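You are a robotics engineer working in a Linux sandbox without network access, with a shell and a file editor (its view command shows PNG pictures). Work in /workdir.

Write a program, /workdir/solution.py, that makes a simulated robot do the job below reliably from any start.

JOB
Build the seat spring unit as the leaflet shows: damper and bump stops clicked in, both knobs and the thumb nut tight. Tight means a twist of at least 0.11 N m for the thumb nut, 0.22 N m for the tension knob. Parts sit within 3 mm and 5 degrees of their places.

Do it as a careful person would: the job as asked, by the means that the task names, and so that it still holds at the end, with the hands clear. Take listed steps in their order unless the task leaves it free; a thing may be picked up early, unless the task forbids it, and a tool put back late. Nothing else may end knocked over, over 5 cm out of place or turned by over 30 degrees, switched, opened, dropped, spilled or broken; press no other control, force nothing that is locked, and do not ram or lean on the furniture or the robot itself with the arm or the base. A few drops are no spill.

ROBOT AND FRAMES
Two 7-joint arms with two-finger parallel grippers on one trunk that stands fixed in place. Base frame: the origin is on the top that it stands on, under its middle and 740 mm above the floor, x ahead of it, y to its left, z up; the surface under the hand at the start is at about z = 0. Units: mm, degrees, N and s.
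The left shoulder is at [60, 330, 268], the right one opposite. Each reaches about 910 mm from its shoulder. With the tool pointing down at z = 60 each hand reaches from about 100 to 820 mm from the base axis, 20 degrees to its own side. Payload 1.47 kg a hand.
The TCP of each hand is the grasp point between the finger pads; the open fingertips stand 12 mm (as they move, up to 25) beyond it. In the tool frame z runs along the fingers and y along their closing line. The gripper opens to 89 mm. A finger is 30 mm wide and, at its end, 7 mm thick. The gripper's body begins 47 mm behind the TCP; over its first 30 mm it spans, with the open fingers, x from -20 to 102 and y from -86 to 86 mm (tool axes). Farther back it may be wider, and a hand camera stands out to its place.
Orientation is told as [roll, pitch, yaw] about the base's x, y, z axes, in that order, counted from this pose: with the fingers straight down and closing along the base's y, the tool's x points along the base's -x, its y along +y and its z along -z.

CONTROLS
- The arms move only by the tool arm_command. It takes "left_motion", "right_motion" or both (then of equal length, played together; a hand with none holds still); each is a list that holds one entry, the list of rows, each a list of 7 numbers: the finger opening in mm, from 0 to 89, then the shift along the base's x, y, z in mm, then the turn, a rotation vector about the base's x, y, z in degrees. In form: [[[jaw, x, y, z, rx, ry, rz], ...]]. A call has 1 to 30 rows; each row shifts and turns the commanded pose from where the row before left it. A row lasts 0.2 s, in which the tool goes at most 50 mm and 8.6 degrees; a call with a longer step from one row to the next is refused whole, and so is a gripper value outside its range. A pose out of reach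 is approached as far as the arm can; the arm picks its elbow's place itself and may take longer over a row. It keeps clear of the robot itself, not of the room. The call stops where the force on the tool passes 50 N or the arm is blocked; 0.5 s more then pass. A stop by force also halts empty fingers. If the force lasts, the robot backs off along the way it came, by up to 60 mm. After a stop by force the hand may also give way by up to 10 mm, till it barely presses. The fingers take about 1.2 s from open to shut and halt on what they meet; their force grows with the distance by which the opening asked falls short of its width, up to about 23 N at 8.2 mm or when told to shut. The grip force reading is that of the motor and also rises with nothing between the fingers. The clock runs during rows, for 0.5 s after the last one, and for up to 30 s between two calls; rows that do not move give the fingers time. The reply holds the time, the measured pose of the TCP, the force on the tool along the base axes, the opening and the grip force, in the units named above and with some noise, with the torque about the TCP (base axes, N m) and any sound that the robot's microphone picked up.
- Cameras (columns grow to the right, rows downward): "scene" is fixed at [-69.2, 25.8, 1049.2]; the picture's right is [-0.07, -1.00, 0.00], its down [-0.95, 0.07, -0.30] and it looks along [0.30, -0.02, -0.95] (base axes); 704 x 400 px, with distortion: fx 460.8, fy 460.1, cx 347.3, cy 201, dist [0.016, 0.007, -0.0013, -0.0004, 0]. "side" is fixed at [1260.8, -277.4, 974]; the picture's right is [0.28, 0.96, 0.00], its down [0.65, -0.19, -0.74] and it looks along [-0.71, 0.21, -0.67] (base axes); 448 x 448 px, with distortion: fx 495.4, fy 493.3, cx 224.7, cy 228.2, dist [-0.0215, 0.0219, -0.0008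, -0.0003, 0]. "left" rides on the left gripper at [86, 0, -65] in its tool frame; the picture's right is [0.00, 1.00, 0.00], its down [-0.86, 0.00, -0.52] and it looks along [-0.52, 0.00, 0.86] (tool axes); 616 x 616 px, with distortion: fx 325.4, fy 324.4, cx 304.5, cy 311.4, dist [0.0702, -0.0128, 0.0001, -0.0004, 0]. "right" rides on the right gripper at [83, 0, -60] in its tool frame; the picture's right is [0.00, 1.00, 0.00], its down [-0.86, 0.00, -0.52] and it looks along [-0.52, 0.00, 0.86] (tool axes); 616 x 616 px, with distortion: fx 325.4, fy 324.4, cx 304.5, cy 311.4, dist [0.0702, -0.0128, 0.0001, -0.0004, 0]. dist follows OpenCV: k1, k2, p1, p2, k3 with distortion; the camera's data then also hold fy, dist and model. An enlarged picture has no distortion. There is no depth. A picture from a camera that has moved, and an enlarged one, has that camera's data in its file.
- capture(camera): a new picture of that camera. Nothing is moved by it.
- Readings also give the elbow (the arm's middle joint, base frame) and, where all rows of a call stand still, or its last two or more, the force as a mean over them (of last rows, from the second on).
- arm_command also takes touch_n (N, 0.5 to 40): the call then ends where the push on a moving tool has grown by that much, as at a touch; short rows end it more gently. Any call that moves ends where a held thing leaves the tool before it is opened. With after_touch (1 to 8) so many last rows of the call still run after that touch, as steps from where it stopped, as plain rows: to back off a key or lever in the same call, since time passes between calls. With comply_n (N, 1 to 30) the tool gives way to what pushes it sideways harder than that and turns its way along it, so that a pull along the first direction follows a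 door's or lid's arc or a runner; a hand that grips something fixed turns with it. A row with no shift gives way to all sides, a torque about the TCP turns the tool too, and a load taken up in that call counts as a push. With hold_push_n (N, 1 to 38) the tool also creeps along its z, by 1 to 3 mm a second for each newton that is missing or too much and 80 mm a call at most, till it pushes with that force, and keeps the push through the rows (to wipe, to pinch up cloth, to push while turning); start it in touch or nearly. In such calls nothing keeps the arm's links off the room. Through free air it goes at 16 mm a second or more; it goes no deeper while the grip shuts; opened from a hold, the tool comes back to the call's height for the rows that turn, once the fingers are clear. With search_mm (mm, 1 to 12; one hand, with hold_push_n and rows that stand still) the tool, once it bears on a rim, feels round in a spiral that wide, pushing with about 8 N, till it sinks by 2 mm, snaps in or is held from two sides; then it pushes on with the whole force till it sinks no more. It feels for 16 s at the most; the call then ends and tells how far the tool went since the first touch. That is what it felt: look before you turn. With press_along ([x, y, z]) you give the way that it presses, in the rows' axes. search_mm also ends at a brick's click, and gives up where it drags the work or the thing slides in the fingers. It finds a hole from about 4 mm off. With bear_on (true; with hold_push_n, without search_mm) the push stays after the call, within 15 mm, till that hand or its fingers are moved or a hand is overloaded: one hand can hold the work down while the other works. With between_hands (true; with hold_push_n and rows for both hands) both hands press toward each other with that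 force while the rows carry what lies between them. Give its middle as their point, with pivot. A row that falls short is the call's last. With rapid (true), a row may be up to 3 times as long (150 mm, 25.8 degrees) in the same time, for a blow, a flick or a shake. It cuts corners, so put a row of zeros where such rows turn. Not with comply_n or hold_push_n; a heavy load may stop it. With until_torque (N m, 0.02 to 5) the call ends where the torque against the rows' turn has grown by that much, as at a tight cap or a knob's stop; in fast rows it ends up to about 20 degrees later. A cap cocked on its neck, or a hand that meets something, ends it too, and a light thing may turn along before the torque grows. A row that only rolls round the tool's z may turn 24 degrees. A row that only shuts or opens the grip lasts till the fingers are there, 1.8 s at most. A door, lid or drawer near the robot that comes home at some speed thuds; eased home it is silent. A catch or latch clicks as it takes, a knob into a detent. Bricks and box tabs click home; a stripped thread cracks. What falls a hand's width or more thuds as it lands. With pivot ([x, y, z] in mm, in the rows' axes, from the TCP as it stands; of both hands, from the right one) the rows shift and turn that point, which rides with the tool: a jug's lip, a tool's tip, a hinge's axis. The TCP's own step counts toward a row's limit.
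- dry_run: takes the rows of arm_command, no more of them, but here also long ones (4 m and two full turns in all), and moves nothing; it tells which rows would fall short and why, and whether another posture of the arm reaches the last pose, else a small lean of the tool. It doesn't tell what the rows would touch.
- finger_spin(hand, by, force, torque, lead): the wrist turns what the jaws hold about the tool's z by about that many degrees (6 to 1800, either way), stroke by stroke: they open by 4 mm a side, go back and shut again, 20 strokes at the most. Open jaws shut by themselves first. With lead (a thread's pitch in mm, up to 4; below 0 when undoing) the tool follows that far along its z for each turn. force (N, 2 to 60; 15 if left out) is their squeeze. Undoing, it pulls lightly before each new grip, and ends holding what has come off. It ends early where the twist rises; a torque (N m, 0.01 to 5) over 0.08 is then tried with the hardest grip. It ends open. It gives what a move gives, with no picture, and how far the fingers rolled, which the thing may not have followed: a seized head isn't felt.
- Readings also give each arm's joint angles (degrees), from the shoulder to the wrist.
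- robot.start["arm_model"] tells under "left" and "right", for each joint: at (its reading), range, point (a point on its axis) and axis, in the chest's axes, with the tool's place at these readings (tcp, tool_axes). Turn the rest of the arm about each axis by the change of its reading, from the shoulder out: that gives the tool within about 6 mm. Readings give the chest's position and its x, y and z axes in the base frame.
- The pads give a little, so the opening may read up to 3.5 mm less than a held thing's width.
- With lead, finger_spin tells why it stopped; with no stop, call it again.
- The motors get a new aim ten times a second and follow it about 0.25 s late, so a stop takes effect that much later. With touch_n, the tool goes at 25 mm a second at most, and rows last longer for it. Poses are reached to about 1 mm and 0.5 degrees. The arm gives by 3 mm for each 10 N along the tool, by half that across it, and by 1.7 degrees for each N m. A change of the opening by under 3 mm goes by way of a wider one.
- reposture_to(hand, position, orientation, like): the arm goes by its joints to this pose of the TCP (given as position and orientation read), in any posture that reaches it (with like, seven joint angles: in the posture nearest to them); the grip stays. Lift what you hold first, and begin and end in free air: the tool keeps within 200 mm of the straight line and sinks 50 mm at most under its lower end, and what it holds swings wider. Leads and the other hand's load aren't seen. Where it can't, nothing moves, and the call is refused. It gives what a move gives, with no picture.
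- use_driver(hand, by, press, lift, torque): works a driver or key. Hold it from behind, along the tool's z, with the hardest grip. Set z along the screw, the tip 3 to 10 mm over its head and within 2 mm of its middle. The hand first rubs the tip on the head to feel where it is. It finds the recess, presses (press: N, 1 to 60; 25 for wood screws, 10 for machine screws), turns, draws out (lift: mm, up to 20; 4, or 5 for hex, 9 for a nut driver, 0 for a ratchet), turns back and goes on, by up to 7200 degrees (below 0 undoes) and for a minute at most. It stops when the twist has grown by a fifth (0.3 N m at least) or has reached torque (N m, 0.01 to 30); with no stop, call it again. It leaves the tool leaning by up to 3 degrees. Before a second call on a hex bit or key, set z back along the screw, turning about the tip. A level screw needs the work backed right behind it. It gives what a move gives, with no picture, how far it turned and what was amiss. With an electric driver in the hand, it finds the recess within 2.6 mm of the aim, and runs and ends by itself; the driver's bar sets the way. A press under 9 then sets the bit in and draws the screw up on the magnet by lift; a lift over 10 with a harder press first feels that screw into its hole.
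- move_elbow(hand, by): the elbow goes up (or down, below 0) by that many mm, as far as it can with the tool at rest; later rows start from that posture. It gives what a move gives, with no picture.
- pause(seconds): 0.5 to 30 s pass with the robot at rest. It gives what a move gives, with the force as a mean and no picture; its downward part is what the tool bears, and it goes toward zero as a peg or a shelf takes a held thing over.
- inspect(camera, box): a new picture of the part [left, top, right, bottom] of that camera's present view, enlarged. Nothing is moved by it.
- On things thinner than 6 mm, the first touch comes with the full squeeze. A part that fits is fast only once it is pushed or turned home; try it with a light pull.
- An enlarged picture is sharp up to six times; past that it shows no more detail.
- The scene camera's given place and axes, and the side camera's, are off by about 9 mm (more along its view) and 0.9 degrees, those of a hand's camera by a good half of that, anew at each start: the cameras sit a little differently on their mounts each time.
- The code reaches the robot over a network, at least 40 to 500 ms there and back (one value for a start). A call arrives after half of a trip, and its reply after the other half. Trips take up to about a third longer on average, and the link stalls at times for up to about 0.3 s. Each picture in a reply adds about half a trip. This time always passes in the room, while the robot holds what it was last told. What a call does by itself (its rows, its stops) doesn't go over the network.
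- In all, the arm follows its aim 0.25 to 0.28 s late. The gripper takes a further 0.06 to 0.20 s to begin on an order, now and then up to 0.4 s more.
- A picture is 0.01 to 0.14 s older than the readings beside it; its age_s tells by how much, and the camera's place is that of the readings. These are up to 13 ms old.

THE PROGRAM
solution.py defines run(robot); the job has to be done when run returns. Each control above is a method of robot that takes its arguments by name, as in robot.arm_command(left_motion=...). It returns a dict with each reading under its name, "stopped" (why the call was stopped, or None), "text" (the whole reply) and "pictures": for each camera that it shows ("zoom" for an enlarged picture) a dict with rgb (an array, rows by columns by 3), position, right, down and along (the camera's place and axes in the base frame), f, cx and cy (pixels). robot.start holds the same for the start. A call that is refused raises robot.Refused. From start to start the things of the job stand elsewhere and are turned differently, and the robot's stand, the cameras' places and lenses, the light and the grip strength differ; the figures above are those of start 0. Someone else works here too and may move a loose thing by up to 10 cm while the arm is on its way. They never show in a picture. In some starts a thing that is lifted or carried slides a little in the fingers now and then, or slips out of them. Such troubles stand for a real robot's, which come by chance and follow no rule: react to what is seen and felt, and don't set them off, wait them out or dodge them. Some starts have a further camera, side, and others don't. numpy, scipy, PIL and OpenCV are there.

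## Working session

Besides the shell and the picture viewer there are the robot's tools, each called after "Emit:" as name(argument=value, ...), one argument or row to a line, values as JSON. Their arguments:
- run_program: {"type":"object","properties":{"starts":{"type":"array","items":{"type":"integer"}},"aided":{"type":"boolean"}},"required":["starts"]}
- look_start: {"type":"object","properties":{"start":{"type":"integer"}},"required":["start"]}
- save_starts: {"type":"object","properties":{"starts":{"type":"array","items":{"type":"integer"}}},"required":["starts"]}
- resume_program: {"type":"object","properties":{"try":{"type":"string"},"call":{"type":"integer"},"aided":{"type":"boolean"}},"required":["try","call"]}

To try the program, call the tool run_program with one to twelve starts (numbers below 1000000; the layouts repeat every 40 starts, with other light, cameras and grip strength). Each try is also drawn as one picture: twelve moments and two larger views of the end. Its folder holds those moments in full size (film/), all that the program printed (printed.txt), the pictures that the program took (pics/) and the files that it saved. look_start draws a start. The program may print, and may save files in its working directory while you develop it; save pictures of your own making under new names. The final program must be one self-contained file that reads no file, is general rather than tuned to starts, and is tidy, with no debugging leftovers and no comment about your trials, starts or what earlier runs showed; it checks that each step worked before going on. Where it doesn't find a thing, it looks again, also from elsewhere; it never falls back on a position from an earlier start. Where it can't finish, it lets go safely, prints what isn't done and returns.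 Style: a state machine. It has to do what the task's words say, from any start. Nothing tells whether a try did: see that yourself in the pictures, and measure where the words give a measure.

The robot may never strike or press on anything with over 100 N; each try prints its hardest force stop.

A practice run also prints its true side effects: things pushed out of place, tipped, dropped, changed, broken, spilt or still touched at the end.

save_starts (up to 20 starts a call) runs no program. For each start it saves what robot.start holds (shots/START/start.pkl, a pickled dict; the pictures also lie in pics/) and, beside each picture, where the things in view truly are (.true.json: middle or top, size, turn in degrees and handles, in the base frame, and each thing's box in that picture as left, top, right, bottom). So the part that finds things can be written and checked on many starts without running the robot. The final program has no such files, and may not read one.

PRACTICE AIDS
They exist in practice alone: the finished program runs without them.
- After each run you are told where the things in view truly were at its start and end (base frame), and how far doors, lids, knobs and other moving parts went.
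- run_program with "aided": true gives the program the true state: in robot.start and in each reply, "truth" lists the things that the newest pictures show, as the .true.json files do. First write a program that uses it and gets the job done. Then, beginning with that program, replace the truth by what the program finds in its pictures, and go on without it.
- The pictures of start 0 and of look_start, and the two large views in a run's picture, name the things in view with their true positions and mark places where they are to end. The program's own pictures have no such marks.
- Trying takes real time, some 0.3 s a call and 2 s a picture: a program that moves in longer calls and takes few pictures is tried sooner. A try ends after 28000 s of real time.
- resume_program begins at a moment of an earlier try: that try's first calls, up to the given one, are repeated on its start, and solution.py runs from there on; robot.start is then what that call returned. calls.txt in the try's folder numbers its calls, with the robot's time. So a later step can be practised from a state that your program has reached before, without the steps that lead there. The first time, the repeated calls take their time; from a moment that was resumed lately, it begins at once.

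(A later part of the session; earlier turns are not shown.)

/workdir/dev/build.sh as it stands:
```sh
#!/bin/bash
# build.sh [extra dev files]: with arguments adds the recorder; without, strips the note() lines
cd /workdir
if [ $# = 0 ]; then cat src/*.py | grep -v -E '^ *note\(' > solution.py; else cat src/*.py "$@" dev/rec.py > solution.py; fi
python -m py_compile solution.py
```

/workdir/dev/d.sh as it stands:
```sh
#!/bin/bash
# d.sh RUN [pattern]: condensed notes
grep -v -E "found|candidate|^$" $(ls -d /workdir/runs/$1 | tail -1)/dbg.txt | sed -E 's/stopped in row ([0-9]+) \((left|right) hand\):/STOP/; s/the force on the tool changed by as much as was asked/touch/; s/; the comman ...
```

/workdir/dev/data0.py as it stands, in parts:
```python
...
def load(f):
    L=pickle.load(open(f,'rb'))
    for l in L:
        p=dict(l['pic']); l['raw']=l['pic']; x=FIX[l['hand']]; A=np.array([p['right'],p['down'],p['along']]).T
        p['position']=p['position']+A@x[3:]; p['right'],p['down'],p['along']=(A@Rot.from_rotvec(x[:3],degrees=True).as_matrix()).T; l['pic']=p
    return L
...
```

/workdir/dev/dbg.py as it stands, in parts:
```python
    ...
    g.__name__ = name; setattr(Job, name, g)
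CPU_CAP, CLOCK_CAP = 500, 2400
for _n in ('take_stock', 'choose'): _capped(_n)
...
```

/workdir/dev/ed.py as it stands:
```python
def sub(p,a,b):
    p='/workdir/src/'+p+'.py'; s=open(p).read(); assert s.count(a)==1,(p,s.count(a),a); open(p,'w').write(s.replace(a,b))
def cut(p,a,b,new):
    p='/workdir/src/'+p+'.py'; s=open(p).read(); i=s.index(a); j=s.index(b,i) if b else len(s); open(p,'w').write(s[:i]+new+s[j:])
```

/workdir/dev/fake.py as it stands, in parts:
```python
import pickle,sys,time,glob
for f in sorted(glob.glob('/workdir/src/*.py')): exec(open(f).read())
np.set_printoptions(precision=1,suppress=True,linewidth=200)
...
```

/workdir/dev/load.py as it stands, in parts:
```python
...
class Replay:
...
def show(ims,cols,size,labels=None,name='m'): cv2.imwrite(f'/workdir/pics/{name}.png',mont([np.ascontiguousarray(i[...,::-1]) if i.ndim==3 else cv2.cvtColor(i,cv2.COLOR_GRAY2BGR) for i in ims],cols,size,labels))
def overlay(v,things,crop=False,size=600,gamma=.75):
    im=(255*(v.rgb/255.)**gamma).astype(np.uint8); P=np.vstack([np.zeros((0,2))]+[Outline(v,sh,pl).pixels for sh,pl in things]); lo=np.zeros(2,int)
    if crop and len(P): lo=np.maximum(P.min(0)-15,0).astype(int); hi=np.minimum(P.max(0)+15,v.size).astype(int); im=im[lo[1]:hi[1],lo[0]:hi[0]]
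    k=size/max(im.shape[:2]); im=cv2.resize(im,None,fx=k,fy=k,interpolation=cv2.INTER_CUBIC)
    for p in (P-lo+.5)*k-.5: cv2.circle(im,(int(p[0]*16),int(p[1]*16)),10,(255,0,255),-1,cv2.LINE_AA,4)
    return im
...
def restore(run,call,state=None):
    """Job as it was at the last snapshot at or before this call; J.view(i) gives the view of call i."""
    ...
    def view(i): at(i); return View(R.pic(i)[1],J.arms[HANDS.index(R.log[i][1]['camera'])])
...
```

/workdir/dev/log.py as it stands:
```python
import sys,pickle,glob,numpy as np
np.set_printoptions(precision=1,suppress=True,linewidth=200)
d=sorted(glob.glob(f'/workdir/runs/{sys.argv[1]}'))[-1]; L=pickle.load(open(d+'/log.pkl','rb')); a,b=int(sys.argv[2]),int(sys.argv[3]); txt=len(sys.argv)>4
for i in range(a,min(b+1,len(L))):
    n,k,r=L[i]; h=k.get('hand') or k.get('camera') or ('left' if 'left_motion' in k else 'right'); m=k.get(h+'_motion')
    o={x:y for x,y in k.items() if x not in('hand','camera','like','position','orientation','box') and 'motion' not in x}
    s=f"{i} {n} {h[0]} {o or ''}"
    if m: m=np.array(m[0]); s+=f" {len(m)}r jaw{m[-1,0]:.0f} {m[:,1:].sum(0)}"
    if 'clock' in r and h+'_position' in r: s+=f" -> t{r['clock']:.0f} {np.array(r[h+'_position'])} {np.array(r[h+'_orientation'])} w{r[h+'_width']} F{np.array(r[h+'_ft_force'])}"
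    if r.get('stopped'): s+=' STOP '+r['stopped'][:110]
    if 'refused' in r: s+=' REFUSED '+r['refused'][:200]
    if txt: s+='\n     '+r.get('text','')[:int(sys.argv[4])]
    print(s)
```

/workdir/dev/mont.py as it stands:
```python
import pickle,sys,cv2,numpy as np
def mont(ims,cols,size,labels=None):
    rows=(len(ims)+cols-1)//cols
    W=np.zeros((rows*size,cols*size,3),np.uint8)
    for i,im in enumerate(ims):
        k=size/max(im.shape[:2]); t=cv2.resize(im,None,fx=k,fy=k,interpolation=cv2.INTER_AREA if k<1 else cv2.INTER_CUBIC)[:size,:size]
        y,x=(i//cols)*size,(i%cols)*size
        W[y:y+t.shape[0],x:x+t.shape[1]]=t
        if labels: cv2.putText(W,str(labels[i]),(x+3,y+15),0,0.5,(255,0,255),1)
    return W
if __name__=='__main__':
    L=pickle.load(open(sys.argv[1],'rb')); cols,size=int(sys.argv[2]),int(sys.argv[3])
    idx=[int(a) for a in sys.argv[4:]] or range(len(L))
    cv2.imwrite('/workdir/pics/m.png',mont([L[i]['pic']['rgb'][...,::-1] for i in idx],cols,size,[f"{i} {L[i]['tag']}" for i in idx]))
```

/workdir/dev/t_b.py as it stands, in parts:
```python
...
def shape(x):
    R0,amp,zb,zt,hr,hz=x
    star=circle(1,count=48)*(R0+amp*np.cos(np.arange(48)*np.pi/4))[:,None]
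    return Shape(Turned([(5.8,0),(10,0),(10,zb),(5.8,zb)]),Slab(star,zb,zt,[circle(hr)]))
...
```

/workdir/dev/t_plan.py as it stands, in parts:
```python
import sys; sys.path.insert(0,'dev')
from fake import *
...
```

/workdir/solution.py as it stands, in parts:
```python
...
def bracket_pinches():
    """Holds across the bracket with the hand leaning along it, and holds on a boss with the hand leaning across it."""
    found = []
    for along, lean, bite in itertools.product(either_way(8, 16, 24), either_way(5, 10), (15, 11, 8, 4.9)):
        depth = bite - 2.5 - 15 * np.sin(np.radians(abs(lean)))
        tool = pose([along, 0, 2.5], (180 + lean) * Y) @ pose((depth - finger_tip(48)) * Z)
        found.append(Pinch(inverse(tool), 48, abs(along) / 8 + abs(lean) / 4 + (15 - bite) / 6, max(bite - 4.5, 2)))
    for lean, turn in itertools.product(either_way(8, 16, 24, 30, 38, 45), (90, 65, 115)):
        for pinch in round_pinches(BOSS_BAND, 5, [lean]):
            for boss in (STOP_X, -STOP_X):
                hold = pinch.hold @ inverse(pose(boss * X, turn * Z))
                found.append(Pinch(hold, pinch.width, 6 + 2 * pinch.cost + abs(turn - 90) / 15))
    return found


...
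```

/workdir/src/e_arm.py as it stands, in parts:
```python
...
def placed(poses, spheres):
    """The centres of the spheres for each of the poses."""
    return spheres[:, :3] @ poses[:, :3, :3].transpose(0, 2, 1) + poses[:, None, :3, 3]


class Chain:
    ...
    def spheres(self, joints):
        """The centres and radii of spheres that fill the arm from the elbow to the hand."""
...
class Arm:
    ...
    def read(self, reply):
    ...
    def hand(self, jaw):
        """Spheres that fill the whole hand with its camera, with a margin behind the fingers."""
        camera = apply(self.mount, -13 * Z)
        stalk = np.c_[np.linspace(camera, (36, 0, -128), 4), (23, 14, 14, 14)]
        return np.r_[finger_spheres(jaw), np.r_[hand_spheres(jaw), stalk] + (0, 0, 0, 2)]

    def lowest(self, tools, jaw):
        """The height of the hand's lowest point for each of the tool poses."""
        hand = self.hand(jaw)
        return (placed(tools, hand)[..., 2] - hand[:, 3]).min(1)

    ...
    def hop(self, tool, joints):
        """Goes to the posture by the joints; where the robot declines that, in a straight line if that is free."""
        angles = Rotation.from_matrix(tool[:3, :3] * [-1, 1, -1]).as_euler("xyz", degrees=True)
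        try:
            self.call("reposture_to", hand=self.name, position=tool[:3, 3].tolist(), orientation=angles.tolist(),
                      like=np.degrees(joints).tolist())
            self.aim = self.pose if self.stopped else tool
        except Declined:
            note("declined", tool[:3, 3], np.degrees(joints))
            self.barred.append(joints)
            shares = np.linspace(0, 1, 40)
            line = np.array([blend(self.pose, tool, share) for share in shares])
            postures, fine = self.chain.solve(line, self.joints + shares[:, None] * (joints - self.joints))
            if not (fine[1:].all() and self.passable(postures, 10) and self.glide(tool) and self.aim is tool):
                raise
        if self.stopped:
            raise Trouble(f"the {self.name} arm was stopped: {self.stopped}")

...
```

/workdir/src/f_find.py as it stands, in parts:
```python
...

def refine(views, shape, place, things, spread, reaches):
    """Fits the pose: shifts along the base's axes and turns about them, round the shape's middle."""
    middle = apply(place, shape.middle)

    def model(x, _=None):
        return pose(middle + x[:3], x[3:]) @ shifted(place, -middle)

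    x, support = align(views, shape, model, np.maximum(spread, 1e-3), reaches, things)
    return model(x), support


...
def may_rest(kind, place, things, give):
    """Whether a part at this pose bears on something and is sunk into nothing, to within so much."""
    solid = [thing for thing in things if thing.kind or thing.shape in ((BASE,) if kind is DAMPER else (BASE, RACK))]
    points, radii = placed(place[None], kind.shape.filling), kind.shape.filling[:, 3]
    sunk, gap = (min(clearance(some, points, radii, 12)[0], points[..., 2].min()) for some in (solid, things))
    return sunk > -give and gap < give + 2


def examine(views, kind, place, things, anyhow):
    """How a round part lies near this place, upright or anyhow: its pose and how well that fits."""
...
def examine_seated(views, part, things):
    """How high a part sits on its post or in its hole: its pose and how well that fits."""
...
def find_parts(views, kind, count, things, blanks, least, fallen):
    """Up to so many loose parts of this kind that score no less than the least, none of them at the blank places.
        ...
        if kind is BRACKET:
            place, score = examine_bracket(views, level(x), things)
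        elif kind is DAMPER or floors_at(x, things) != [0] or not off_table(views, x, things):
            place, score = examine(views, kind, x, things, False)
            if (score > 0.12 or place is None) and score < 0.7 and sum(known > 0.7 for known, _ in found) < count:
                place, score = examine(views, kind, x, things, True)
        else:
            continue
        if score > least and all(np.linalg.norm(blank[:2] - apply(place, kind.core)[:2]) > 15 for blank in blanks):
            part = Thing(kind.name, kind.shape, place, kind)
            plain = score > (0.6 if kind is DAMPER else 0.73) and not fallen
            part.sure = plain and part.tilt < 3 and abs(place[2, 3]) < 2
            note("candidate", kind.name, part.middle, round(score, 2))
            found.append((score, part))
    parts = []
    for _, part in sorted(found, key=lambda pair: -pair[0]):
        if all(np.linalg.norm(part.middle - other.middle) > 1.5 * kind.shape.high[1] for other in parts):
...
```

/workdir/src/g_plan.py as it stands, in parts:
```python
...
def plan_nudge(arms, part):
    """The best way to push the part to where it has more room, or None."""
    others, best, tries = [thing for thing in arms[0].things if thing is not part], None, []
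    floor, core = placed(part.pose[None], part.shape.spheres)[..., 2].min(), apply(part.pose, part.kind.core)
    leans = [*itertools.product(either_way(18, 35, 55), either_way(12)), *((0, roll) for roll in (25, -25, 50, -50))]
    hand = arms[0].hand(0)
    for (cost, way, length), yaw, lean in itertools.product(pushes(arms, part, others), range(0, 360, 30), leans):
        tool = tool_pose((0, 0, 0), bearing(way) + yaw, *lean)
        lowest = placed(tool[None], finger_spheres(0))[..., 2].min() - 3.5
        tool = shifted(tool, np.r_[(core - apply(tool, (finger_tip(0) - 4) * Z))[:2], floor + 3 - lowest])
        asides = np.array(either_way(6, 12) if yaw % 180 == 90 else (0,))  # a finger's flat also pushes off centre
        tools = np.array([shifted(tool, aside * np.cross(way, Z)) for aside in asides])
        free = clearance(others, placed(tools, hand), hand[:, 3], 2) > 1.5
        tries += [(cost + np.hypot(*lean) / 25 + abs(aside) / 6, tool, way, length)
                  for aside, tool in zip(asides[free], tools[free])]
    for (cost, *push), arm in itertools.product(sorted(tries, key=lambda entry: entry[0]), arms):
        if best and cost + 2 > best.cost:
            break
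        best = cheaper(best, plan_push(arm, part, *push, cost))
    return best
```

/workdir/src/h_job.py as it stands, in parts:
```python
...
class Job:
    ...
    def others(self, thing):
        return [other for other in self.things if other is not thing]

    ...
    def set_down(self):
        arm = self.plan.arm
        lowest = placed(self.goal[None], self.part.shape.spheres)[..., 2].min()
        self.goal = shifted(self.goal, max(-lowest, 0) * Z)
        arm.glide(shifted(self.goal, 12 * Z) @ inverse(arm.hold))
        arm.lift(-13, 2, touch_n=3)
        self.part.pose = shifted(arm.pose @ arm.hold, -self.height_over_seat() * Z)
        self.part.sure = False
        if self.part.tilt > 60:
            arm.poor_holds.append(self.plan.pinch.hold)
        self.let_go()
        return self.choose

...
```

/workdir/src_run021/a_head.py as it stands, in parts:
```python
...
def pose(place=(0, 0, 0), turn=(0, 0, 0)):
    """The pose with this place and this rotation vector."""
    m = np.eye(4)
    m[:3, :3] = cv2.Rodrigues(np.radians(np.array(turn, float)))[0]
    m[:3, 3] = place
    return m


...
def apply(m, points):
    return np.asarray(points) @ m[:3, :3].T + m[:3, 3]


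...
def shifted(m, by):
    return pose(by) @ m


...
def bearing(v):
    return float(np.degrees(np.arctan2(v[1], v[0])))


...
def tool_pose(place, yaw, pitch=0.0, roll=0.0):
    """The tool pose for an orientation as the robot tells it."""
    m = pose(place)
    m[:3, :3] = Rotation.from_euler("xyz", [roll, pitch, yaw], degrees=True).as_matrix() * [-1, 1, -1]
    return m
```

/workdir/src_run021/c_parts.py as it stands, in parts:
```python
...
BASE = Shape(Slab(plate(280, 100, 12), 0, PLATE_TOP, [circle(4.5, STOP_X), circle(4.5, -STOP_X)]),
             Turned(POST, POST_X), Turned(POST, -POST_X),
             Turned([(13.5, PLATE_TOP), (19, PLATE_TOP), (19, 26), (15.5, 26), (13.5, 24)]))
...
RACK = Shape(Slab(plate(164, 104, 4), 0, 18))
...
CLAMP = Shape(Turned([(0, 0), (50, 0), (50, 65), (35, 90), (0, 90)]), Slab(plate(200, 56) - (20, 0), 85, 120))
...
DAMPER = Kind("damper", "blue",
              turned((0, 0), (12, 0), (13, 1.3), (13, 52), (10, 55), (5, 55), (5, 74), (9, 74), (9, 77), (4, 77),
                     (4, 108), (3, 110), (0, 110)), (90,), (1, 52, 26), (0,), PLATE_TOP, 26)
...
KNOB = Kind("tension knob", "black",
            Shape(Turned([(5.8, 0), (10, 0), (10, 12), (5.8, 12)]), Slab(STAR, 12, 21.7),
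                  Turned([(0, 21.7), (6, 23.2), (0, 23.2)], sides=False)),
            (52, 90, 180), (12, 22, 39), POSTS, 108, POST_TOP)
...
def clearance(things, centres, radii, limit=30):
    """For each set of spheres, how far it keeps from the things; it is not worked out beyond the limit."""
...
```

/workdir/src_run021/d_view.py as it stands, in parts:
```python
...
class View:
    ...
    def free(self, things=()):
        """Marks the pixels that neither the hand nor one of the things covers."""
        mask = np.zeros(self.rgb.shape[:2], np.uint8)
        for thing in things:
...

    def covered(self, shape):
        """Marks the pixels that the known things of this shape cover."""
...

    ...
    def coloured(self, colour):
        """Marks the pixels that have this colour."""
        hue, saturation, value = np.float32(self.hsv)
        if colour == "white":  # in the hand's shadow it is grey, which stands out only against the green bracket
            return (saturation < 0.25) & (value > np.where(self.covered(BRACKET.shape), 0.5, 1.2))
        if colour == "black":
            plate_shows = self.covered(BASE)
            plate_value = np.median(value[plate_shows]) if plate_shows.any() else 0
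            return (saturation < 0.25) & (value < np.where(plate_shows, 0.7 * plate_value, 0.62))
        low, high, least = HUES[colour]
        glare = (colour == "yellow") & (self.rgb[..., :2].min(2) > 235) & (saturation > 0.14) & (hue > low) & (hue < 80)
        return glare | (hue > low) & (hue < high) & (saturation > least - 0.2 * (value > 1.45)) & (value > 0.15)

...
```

View /workdir/pics/m.png

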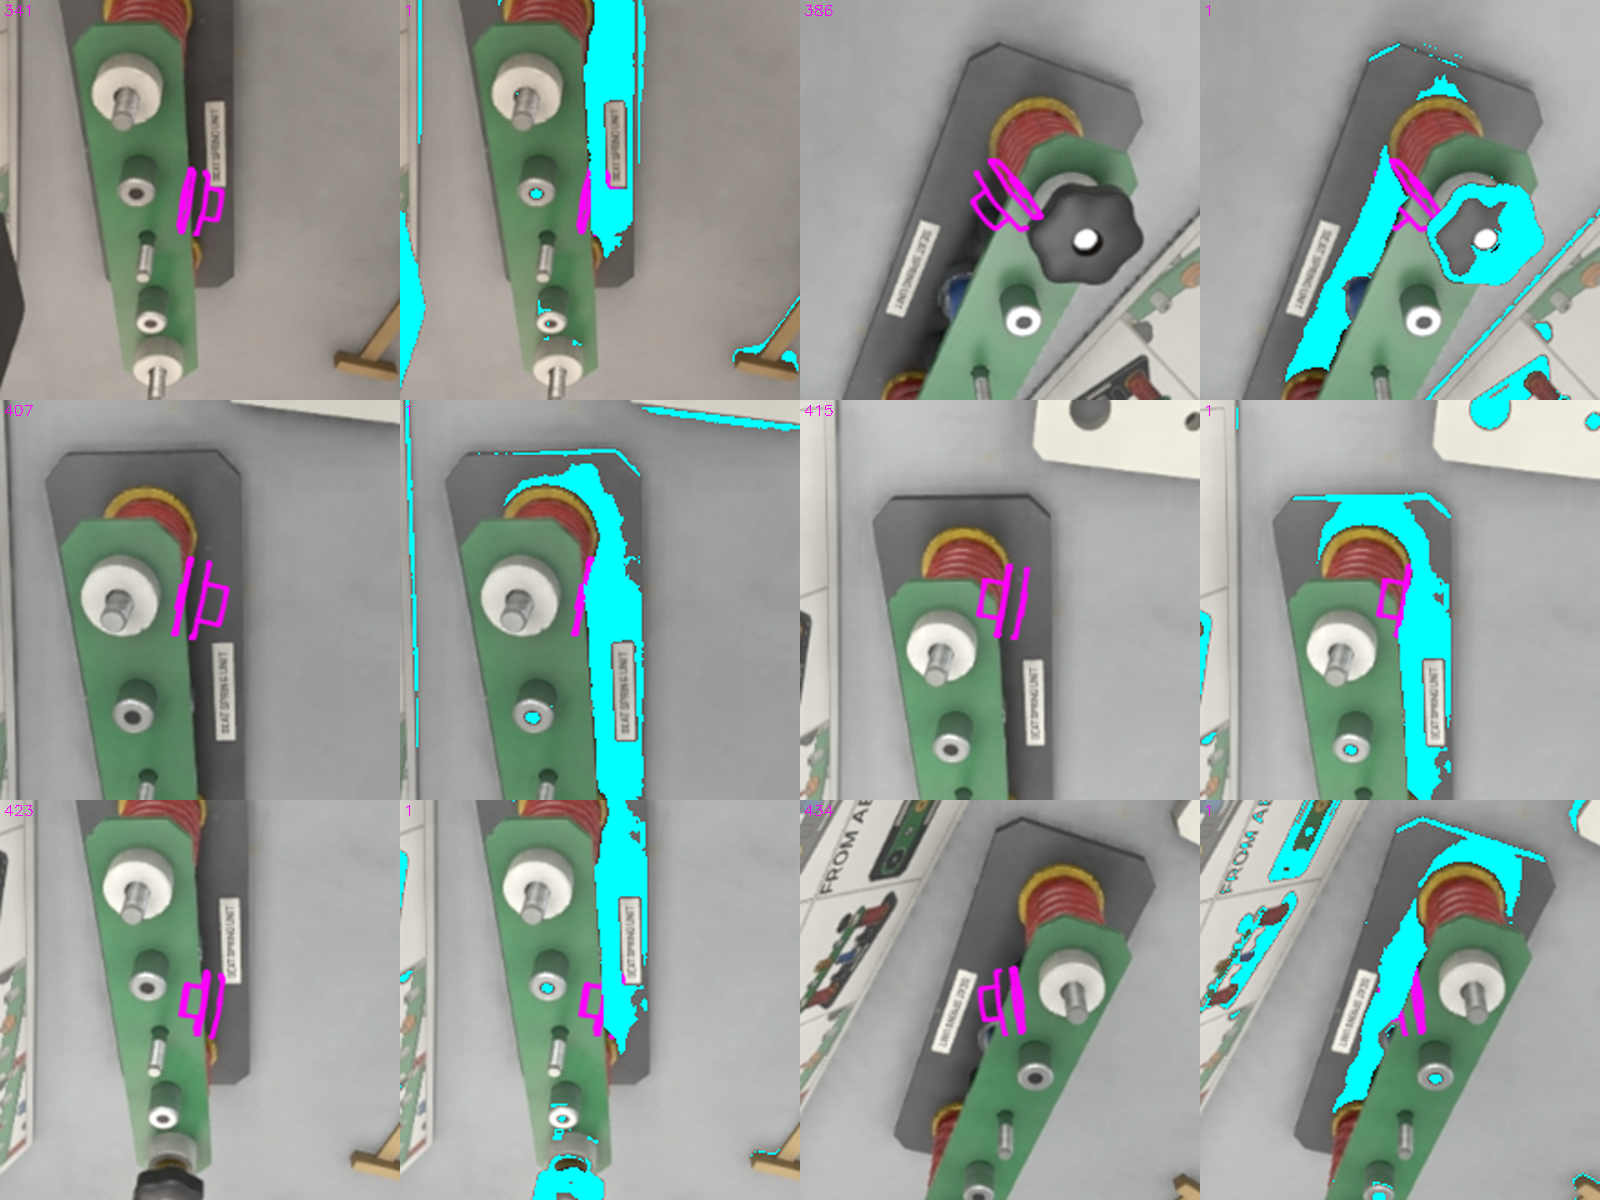

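```bash
cd /workdir; export OMP_NUM_THREADS=1; cat > /tmp/chk.py <<'E'
exec(open('dev/load.py').read())
import collections
out=collections.defaultdict(list)
for d in sorted(glob.glob('runs/02[01]*')):
    S=pickle.load(open(d+'/snap.pkl','rb'))
    for s in S:
        if s['state']!='check' or s['things'][s['part']][0] not in ('bump stop','tension knob'): continue
        try: J=restore(d,s['call'],'check'); v=J.view(s['call']+1)
        except Exception as e: continue
        pl,sc=examine_seated([v],J.part,J.others(J.part))
        out[J.part.name].append((round(float(sc),2),d[-6:],s['call']))
for k,v in out.items(): print(k,sorted(v)[:6], np.median([a[0] for a in v]))
E
python /tmp/chk.py; cat > /tmp/e.py <<'E'
exec(open('dev/ed.py').read())
sub('d_view','''            plate_shows = self.covered(BASE)
''','''            brighter = [thing for thing in self.arm.things if thing.kind and thing.kind.colour != "black"]
            plate_shows = self.covered(BASE) & self.free(brighter)
''')
E
python /tmp/e.py; python /tmp/chk.py; cat /tmp/plan_a.txt
```

```text
bump stop [(0.12, 'tart83', 85), (0.24, 'art104', 107), (0.68, 'art106', 119), (0.68, 'start1', 163), (0.7, 'tart84', 158), (0.73, 'tart33', 133)] 0.86
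tension knob [(0.79, 'art104', 385), (0.79, 'tart84', 393), (0.8, 'start1', 474), (0.8, 'tart20', 403), (0.81, 'art117', 458), (0.81, 'tart20', 416)] 0.87
bump stop [(0.12, 'tart83', 85), (0.23, 'art104', 107), (0.68, 'art106', 119), (0.68, 'start1', 163), (0.68, 'tart84', 158), (0.72, 'tart33', 133)] 0.85
tension knob [(0.77, 'art117', 458), (0.8, 'tart20', 374), (0.81, 'start1', 474), (0.82, 'tart33', 355), (0.84, 'tart84', 393), (0.85, 'tart20', 403)] 0.88
0 stop r 13.0(t70) > r 0.9(t0) | cup l 6.1(t38) | bracket l 13.1(t30) 33s
1 bracket r 10.8(t8) 22s
2 cup l 5.7(t8 d42) | buffer r 5.7(t16) 11s
3 stop r 7.3(t16) | bracket l 10.8(t16) 23s
```

```bash
cd /workdir; export OMP_NUM_THREADS=1; cat > /tmp/e.py <<'E'
exec(open('dev/ed.py').read())
sub('f_find','''        if score > least and all(np.linalg.norm(blank''','''        if score and kind.colour == "black" and underside(kind, place) > 6:
            score -= 0.3  # the shadows on the base and the holes in the rack look much like a black part
        if score > least and all(np.linalg.norm(blank''')
sub('f_find','''def refine(views, shape''','''def underside(kind, place):
    """The height of a part's lowest point."""
    return apply(place, kind.shape.spheres[:, :3])[:, 2].min()


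def refine(views, shape''')
sub('h_job','''        lowest = placed(self.goal[None], self.part.shape.spheres)[..., 2].min()
        self.goal = shifted(self.goal, max(-lowest, 0) * Z)''','''        self.goal = shifted(self.goal, max(-underside(self.part.kind, self.goal), 0) * Z)''')
sub('g_plan','''floor, core = placed(part.pose[None], part.shape.spheres)[..., 2].min(), apply''','''floor, core = underside(part.kind, part.pose), apply''')
E
python /tmp/e.py; cat > /tmp/t.py <<'E'
exec(open('dev/load.py').read())
def note(*a): print('   ',*a)
for call in (341,386,399,407,415,423,434):
    J=restore('021_start85',call,'look_over'); p=J.part; th=J.others(p); J.things.remove(p)
    print(call); f=find_parts(J.views,KNOB,1,J.things,[],0.0,True)
    J.things.append(p)
    vs=[J.view(i) for i in range(call+1,call+8) if i in J.R.files and J.R.log[i][0]=='inspect'][:2]
    pl,sc=examine(vs,KNOB,apply(p.pose,KNOB.core),th,True); print('  look_over',len(vs),sc)
E
python /tmp/t.py
```

```text
341
    candidate tension knob [ 302.1 -357.9   11.6] 0.68
    candidate tension knob [443.6 -75.   31.6] 0.46
    candidate tension knob [419.9 -19.1  31.6] 0.28
  look_over 2 0.429317666493365
386
    candidate tension knob [430.6  16.6  31.6] 0.26
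    candidate tension knob [431.9 -18.6  31.6] 0.29
    candidate tension knob [ 419.9 -147.3   19.6] 0.3
    candidate tension knob [427.   66.9  31.6] 0.41
    candidate tension knob [ 300.8 -356.6   11.6] 0.53
    candidate tension knob [433.5 -18.6  31.6] 0.22
    candidate tension knob [426.2  67.7  31.6] 0.41
    candidate tension knob [430.6  16.8  31.6] 0.29
  look_over 2 0.0
399
    candidate tension knob [ 302.2 -357.6   11.6] 0.66
    candidate tension knob [424.4  16.8  31.6] 0.14
    candidate tension knob [432.4 -18.6  31.6] 0.22
    candidate tension knob [47.9 -7.5 11.6] 0.59
    candidate tension knob [427.1 -11.4  33.8] 0.25
    candidate tension knob [431.3  18.3  27.2] 0.11
  look_over 2 0.418321744811625
407
    candidate tension knob [434.4 -28.7  31.6] 0.39
    candidate tension knob [436.5 -34.9  31.6] 0.41
    candidate tension knob [417.6  -7.7  31.6] 0.26
    candidate tension knob [62.6  9.  19.6] 0.57
    candidate tension knob [446.5 -71.4  31.6] 0.43
    candidate tension knob [420.6 -22.7  31.6] 0.29
    candidate tension knob [418.6   3.6  31.6] 0.2
  look_over 2 0.5809102489217877
415
    candidate tension knob [421.5 -28.6  31.6] 0.25
    candidate tension knob [418.6 -13.   31.6] 0.24
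    candidate tension knob [432.6  24.5  27.2] 0.31
    candidate tension knob [60.   3.7 15.2] 0.51
    candidate tension knob [434.5 -30.3  31.6] 0.31
    candidate tension knob [424.8  20.6  31.6] 0.36
    candidate tension knob [418.7 -13.3  31.6] 0.24
  look_over 2 0.0
423
    candidate tension knob [ 429.  -302.2   37.6] 0.04
    candidate tension knob [427.2  -9.9  27.2] 0.06
    candidate tension knob [426.8  30.7  31.6] 0.26
    candidate tension knob [451.3 -74.7  31.6] 0.28
    candidate tension knob [475.6 -16.8  31.6] 0.16
    candidate tension knob [481.5 -29.2  33.9] 0.08
    candidate tension knob [427.   10.7  31.6] 0.18
    candidate tension knob [423.3 -22.6  27.2] 0.11
    candidate tension knob [427.8  15.6  31.6] 0.33
    candidate tension knob [ 433.6 -297.9   37.6] 0.07
  look_over 2 0.5402750085340867
434
    candidate tension knob [ 435.1 -307.3   37.6] 0.03
    candidate tension knob [469.2 -26.7  31.6] 0.44
    candidate tension knob [411.7  33.9  23.6] 0.15
    candidate tension knob [446.1 -76.8  31.6] 0.38
    candidate tension knob [486.1 -24.2  31.6] 0.07
    candidate tension knob [433.1 -24.1  31.6] 0.43
    candidate tension knob [416.6  -3.2  31.6] 0.32
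    candidate tension knob [445.9 -78.8  31.6] 0.36
    candidate tension knob [434.3 -30.   31.6] 0.41
    candidate tension knob [411.4  62.3  31.6] 0.18
    candidate tension knob [ 433.  -297.3   37.6] 0.08
  look_over 2 0.37078853402234146
```

```bash
cd /workdir; export OMP_NUM_THREADS=1; grep -n "underside" src/*.py | cut -c1-140; cat > /tmp/e.py <<'E'
exec(open('dev/ed.py').read())
sub('f_find','''    solid = [thing for thing in things if thing.kind or thing.shape in ((BASE,) if kind is DAMPER else (BASE, RACK))]
''','''    solid = [thing for thing in things if thing.kind or thing.shape in (BASE, CLAMP, RACK)[:2 if kind is DAMPER else 3]]
''')
E
python /tmp/e.py; cat /tmp/plan_a.txt; pgrep -af t_plan
```

```text
src/f_find.py:232:def underside(kind, place):
src/f_find.py:408:        if score and kind.colour == "black" and underside(kind, place) > 6:
src/g_plan.py:369:    floor, core = underside(part.kind, part.pose), apply(part.pose, part.kind.core)
src/h_job.py:338:        self.goal = shifted(self.goal, max(-underside(self.part.kind, self.goal), 0) * Z)
0 stop r 13.0(t70) > r 0.9(t0) | cup l 6.1(t38) | bracket l 13.1(t30) 33s
1 bracket r 10.8(t8) 22s
2 cup l 5.7(t8 d42) | buffer r 5.7(t16) 11s
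3 stop r 7.3(t16) | bracket l 10.8(t16) 23s
4 stop l 14.8(t30) | cup l 6.5(t38 d12) | bracket l 9.7(t8) 37s
5 stop r 9.7(t45) 29s
6 bracket l 5.6(t0) | bush r 6.2(t24) 16s
7 cup l 6.1(t38) | spring r 26.6(t24) | spin r 7.7(t4) 35s
8  7s
9  10s
10 cup l 6.5(t38) | knob r 6.7(t30) 10s
11 stop r 12.4(t38) | cup l 6.2(t38) 18s
12 cup l 7.2(t38) | cup l 7.4(t45) | spin r 7.7(t4) 8s
13 stop r 9.2(t38) 28s
14 cup r 6.5(t24 d42) | bracket l 9.7(t8) 33s
15 cup r 6.4(t38) 17s
16  13s
17 bracket l 7.0(t0) | bush r 10.9(t45) | buffer r 6.2(t24) 20s
18  12s
19 cup r 6.4(t38) 8s
```

```bash
cd /workdir; export OMP_NUM_THREADS=1; head -5 dev/fake.py; mkdir -p /tmp/old/dev; cp dev/fake.py dev/t_plan.py dev/mont.py /tmp/old/dev/; sed -i 's#/workdir/src/#/workdir/src_run021/#' /tmp/old/dev/*.py; sed -i "s#sys.path.insert(0,'dev')#sys.path.insert(0,'/tmp/old/dev')#" /tmp/old/dev/t_plan.py; (python /tmp/old/dev/t_plan.py 7 12 22 39 4 > /tmp/plan_old.txt 2>&1; python dev/t_plan.py 20 21 22 23 24 25 26 27 > /tmp/plan_b.txt 2>&1) & python dev/t_plan.py 28 29 30 31 32 33 34 35 36 37 38 39 > /tmp/plan_c.txt 2>&1; wait; echo OLD; cat /tmp/plan_old.txt; echo NEW; cat /tmp/plan_b.txt /tmp/plan_c.txt
```

```text
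import pickle,sys,time,glob
for f in sorted(glob.glob('/workdir/src/*.py')): exec(open(f).read())
np.set_printoptions(precision=1,suppress=True,linewidth=200)
class Fake:
    class Refused(Exception): pass
OLD
7 cup l 6.1(t38) | spring r 26.6(t24) | spin r 7.7(t4) 41s
12 cup l 7.2(t38) | cup l 7.4(t45) | spin r 7.7(t4) 9s
22 cup l 5.9(t24 d42) 8s
39 cup r 6.1(t38) 10s
4 stop l 14.8(t30) | cup l 6.5(t38 d12) | bracket l 9.7(t8) 34s
NEW
20 stop r 6.7(t16) | bush r 9.4(t70) 47s
21 stop r 9.6(t38) | cup l 6.1(t38) 36s
22 cup l 5.9(t24 d42) 10s
23 stop l 6.7(t8) | bush r 5.6(t24) | buffer r 7.4(t30) 28s
24 bracket l 10.6(t16) 10s
25  9s
26 cup l 6.1(t38) 9s
27  14s
28 bush r 8.5(t60) 22s
29 cup l 6.1(t38) | bracket r 8.9(t8) 8s
30 bracket r 6.0(t10) 10s
31  13s
32 cup l 6.1(t38) | bracket l 8.9(t10) | bush r 5.8(t24) | nut r 7.0(t30) 20s
33 stop r 9.5(t38) | cup l 6.1(t38) 19s
34 stop r 7.1(t16) | buffer r 6.4(t24) 27s
35 stop r 9.5(t38) | cup r 6.1(t24 d42) 30s
36 bracket r 8.4(t0) 19s
37 cup r 6.1(t24 d42) | bracket l 7.6(t0) | bush r 6.0(t24) 20s
38 stop r 9.7(t38) | bracket l 6.8(t0) 22s
39 cup r 6.5(t38) 9s
```

```bash
cd /workdir; export OMP_NUM_THREADS=1; cat > /tmp/e.py <<'E'
exec(open('dev/ed.py').read())
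sub('e_arm','''        angles = Rotation.from_matrix(tool[:3, :3] * [-1, 1, -1]).as_euler("xyz", degrees=True)
''','')
sub('e_arm','orientation=angles.tolist(),','orientation=orientation(tool),')
open('/workdir/src/a_head.py','a').write('''

def orientation(tool):
    """The roll, pitch and yaw of a tool pose."""
    yaw = bearing(-tool[:, 0])
    rest = (pose(turn=-yaw * Z) @ tool)[:3, :3] * [-1, 1, -1]
    return [bearing([rest[1, 1], -rest[1, 2]]), bearing([rest[0, 0], -rest[2, 0]]), yaw]
''')
E
python /tmp/e.py; cat > /tmp/t.py <<'E'
exec(open('dev/load.py').read())
rng=np.random.default_rng(0); w=0
for i in range(2000):
    y,p,r=rng.uniform(-180,180),rng.choice([rng.uniform(-120,120),90,-90,0]),rng.uniform(-60,60)
    T=tool_pose((0,0,0),y,p,r); r2,p2,y2=orientation(T); w=max(w,abs(tool_pose((0,0,0),y2,p2,r2)-T).max())
print(w, orientation(tool_pose((0,0,0),30,20,10)))
E
python /tmp/t.py; sed -i 's/CPU_CAP, CLOCK_CAP = 500, 2400/CPU_CAP, CLOCK_CAP = 900, 2600/' dev/dbg.py; bash dev/d.sh 021_start110 170 | awk -F'[[ ]' '$2>=195 && $2<=300' | grep -v "base"
```

```text
7.771561172376096e-16 [10.000000000000002, 20.0, 29.999999999999996]
[199 373s] look_over bracket [137. 145.4 19.4] 3 174 0.87
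[199 373s] plan bracket right 0 7.3 lean 10 drop 0
[206 391s] seen [137.2 145.3 7.9] [-0.5 -0.1 0.4] 4 0.83
[208 396s] TROUBLE pick the fingers met something on the way to the bracket
[216 410s] again [('bracket', array([98.8, 180.6, 15.5]), 1)]
[216 410s] missing [] 1
[222 423s] look_over bracket [97.4 181.5 12.] 0 12 0.76
[222 423s] plan bracket left 0 11.2 lean 16 drop 0
[229 441s] seen [97.7 181.9 0.] [0.2 0.4 0.] 0 0.83
[231 446s] TROUBLE pick the fingers met something on the way to the bracket
[236 452s] again [('bracket', array([98.4, 181. , 13.4]), 1)]
[236 452s] missing [] 1
[241 461s] look_over bracket [97.8 181.9 12.] 0 -147 0.78
[241 461s] plan bracket left 0 12.5 lean 16 drop 0
[246 472s] seen [96.9 181.4 0.] [-0.8 -0.5 -0.] 0 0.85
[248 477s] TROUBLE pick the fingers met something on the way to the bracket
[253 483s] again [('bracket', array([98.1, 180.9, 14.]), 1)]
[253 483s] missing [] 1
[258 492s] look_over bracket [98. 181.7 12.] 0 -19 0.74
[258 492s] plan bracket left 0 13.5 lean 30 drop 0
[263 504s] seen [97.3 181.7 0.] [-0.7 0. -0.] 0 0.81
[266 510s] gripped 18.1 [0.4 0.6 0.7]
[271 516s] held [-0.3 -0. -1.6] [1.3 0.4 0.4] 0.79 18.1
[273 519s] over [0.3 0.6 39.9] [-0. -0.2 0.2]
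[274 522s] down [0.3 0.8 14.] [-0.4 -0.1 -4.3] True False
[275 524s] down [-1.1 -0.1 -0.6] [1.1 -0.6 -4.3] False False
[278 526s] check [-0.8 -0.1 -0.3] 0.89
[278 526s] plan guide bush left -100 2.0 lean 0 drop 0
[283 536s] seen [270.1 -103.9 -0.] [0.2 0.5 -0.] 0 0.78
[288 544s] gripped 29.0 [-0.1 -0.9 -0.3]
[292 549s] held [-0.2 0.2 0.1] [-0.1 -0.4 0.] 0.92 29.0
[294 551s] over [0.4 -0.1 53.6] [-0.1 0.1 0.1]
[295 554s] down [-0.5 -0.1 -0.] [-0.5 0. 0.2] False False
[298 557s] check [-0.6 -0. 0.] 0.9
[298 557s] plan guide bush left 100 2.1 lean 0 drop 0
[300 560s] seen [189.7 49. -0.] [0.2 0.1 -0.] 0 0.95
```

```bash
cd /workdir; export OMP_NUM_THREADS=1; python dev/log.py 021_start110 205 208 0 | grep -v "^ *$" | cut -c1-200;  python dev/log.py 021_start110 229 232 0 | grep -v "^ *$"| cut -c1-200; python dev/log.py 021_start110 246 249 0 | grep -v "^ *$"| cut -c1-200; python dev/log.py 021_start110 263 266 0 | grep -v "^ *$"| cut -c1-200; cat > /tmp/t.py <<'E'
exec(open('dev/load.py').read())
ims=[]
for call in (229,246,263):
    J=restore('021_start110',call,'pick'); p=J.part; v=J.view(call); a=v.arm
    ims.append(overlay(v,[(p.shape,p.pose)],False,616))
    r=J.R.log[call+2][2]; a.read(r); print(call,r['stopped'],r['left_torque'], [t for t in r['truth'] if t['name']=='seat bracket'][0])
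    h=a.hand(a.width); c=placed(a.pose[None],h)[0]
    for t in J.things:
        g=clearance([t],c[:,None],h[:,3:],60) if False else np.array([clearance([t],c[None,k:k+1],h[k:k+1,3],60)[0] for k in range(len(h))])
        if g.min()<40: print('  ',t.name,round(g.min(),1),h[g.argmin()])
    print('   lowest',a.lowest(a.pose[None],a.width))
show(ims,3,600)
E
python /tmp/t.py
```

```text
205 reposture_to r  -> t391 [147.3 143.7 107.9] [-0.1  6.5 -1.6] w60.2 F[-0.3 -1.2 -0.7]
206 capture r 
207 arm_command r  2r jaw60 [ -0.6  -0.1 -24.5   0.1  -0.5   0. ] -> t394 [148.2 145.   83.4] [-0.1  6.3 -1.6] w60.2 F[-0.5 -0.1  0.3]
208 arm_command r {'touch_n': 6} 3r jaw60 [  0.   0. -55.   0.   0.   0.] -> t396 [146.9 148.2  48.3] [ 0.1  6.1 -1.6] w60.2 F[ 0.5 -0.4  0.3] STOP stopped in row 2 (right hand): the force on the tool
229 capture l 
230 arm_command l  2r jaw30 [  0.2   0.4 -25.    0.   -0.    0.1] -> t443 [145.2 183.5  88.5] [ -0.2 -16.2  95.6] w29.9 F[ 0.  -0.2  0.5]
231 arm_command l {'touch_n': 6} 3r jaw30 [  0.   0. -55.   0.   0.   0.] -> t446 [145.5 183.   36.2] [ -0.3 -16.4  95.7] w29.9 F[-0.9  0.2  1.3] STOP stopped in row 3 (left hand): the force on the to
232 arm_command l  2r jaw42 [0. 0. 0. 0. 0. 0.] -> t448 [145.5 183.   36.1] [ -0.3 -16.4  95.7] w41.9 F[ 1.1 -0.2  0.5]
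246 capture l 
247 arm_command l  2r jaw30 [ -0.8  -0.5 -25.    0.   -0.   -0. ] -> t474 [147.5 182.8  88.5] [ -0.1 -16.  120.5] w29.1 F[-0.2  0.7  0.5]
248 arm_command l {'touch_n': 6} 3r jaw30 [  0.   0. -55.   0.   0.   0.] -> t477 [148.1 184.5  36. ] [ -0.2 -15.9 120.5] w29.1 F[0.7 0.9 1.8] STOP stopped in row 3 (left hand): the force on the tool 
249 arm_command l  2r jaw41 [0. 0. 0. 0. 0. 0.] -> t478 [148.1 184.6  36. ] [ -0.2 -15.9 120.5] w41.4 F[ 0.2  0.3 -0.6]
263 capture l 
264 arm_command l  2r jaw30 [ -0.7   0.1 -25.    0.   -0.    0.1] -> t506 [145.3 187.1  91.5] [  0.1 -29.9  95.7] w30.2 F[-0.8 -0.6 -0.1]
265 arm_command l {'touch_n': 6} 3r jaw30 [  0.   0. -55.   0.   0.   0.] -> t509 [145.  186.6  37.1] [  0.  -29.9  95.7] w30.2 F[0.3 0.8 1.2] STOP stopped in row 3 (left hand): the force on the tool 
266 arm_command l  2r jaw0 [0. 0. 0. 0. 0. 0.] -> t510 [145.2 186.6  37.4] [ -0.1 -29.8  95.8] w18.1 F[0.4 0.6 0.7]
229 stopped in row 3 (left hand): the force on the tool changed by as much as was asked; the commanded pose now lies on the row's line, as far along as the tool got [0.0, -0.04, -0.02] {'name': 'seat bracket', 'centre': [98.0, 181.0, 14.0], 'size': [256.0, 48.0, 24.0], 'yaw': -175.0, 'tilt': 1, 'foot_top_z': [0.0, 28.0]}
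   guide bush 38.5 [ 92.6  -2.3 -79.5  25. ]
   bracket 3.9 [12.  18.4 21.2  3.5]
   lowest [8.9]
246 stopped in row 3 (left hand): the force on the tool changed by as much as was asked; the commanded pose now lies on the row's line, as far along as the tool got [0.0, -0.01, 0.02] {'name': 'seat bracket', 'centre': [98.0, 181.0, 14.0], 'size': [256.0, 48.0, 24.0], 'yaw': -175.0, 'tilt': 1, 'foot_top_z': [0.0, 28.0]}
   bracket 3.6 [ 0.  18.1 16.3  3.5]
   lowest [8.7]
263 stopped in row 3 (left hand): the force on the tool changed by as much as was asked; the commanded pose now lies on the row's line, as far along as the tool got [-0.04, 0.01, -0.02] {'name': 'seat bracket', 'centre': [98.0, 181.0, 14.0], 'size': [256.0, 48.0, 24.0], 'yaw': -175.0, 'tilt': 1, 'foot_top_z': [0.0, 28.0]}
   guide bush 13.5 [ 92.6  -2.3 -79.5  25. ]
   bracket 4.2 [12.  18.6 21.2  3.5]
   lowest [9.2]
```

View /workdir/pics/m.png

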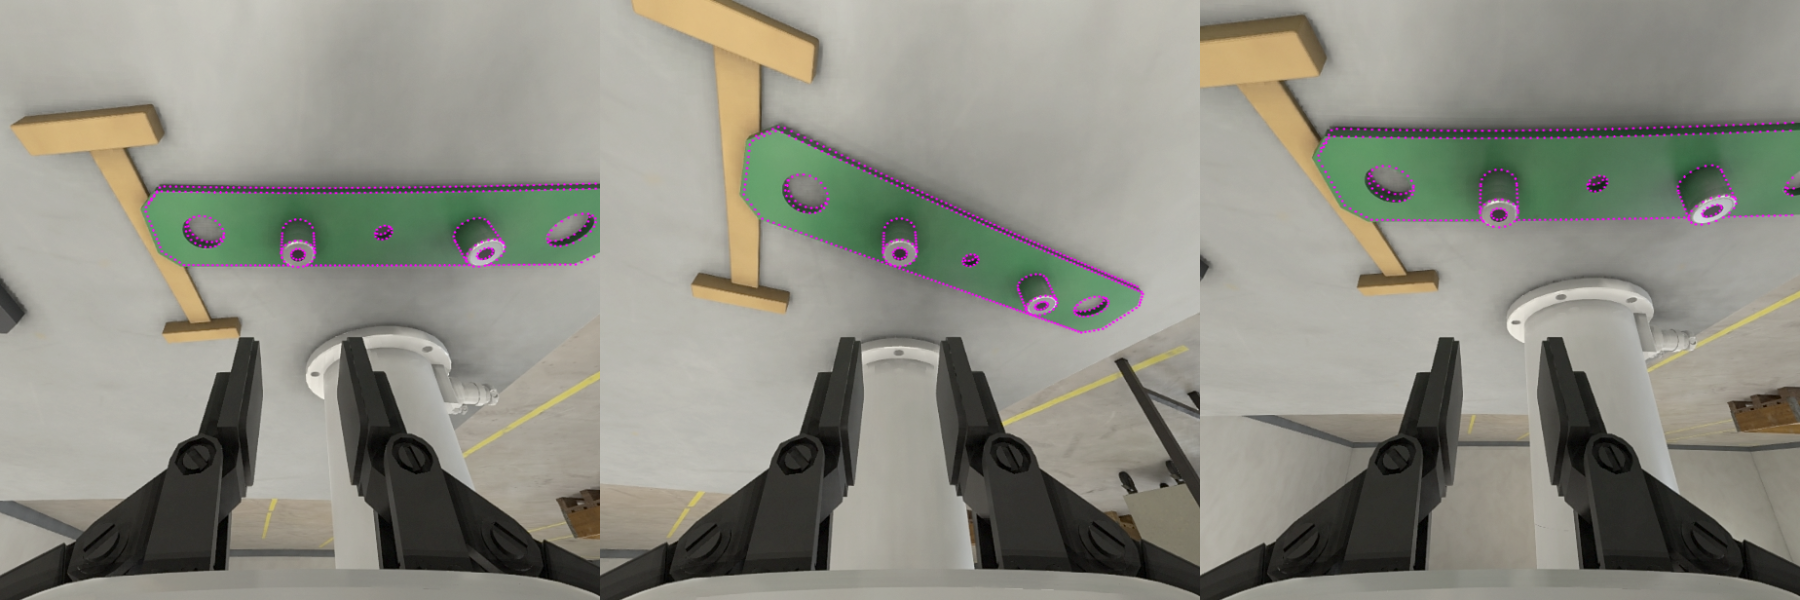

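```bash
cd /workdir; export OMP_NUM_THREADS=1; cat > /tmp/e.py <<'E'
exec(open('dev/ed.py').read())
sub('g_plan','''6 + 2 * pinch.cost + abs(turn - 90) / 15))''','''6 + 2 * pinch.cost + abs(turn - 90) / 15, 5))''')
E
python /tmp/e.py; bash dev/build.sh dev/dbg.py; python -c "import ast;ast.parse(open('solution.py').read())"; awk 'length>120 && !/note\(/ {print FILENAME": "FNR}' src/*.py; cp -r src src_run022
```

```text
src/f_find.py: 121
```

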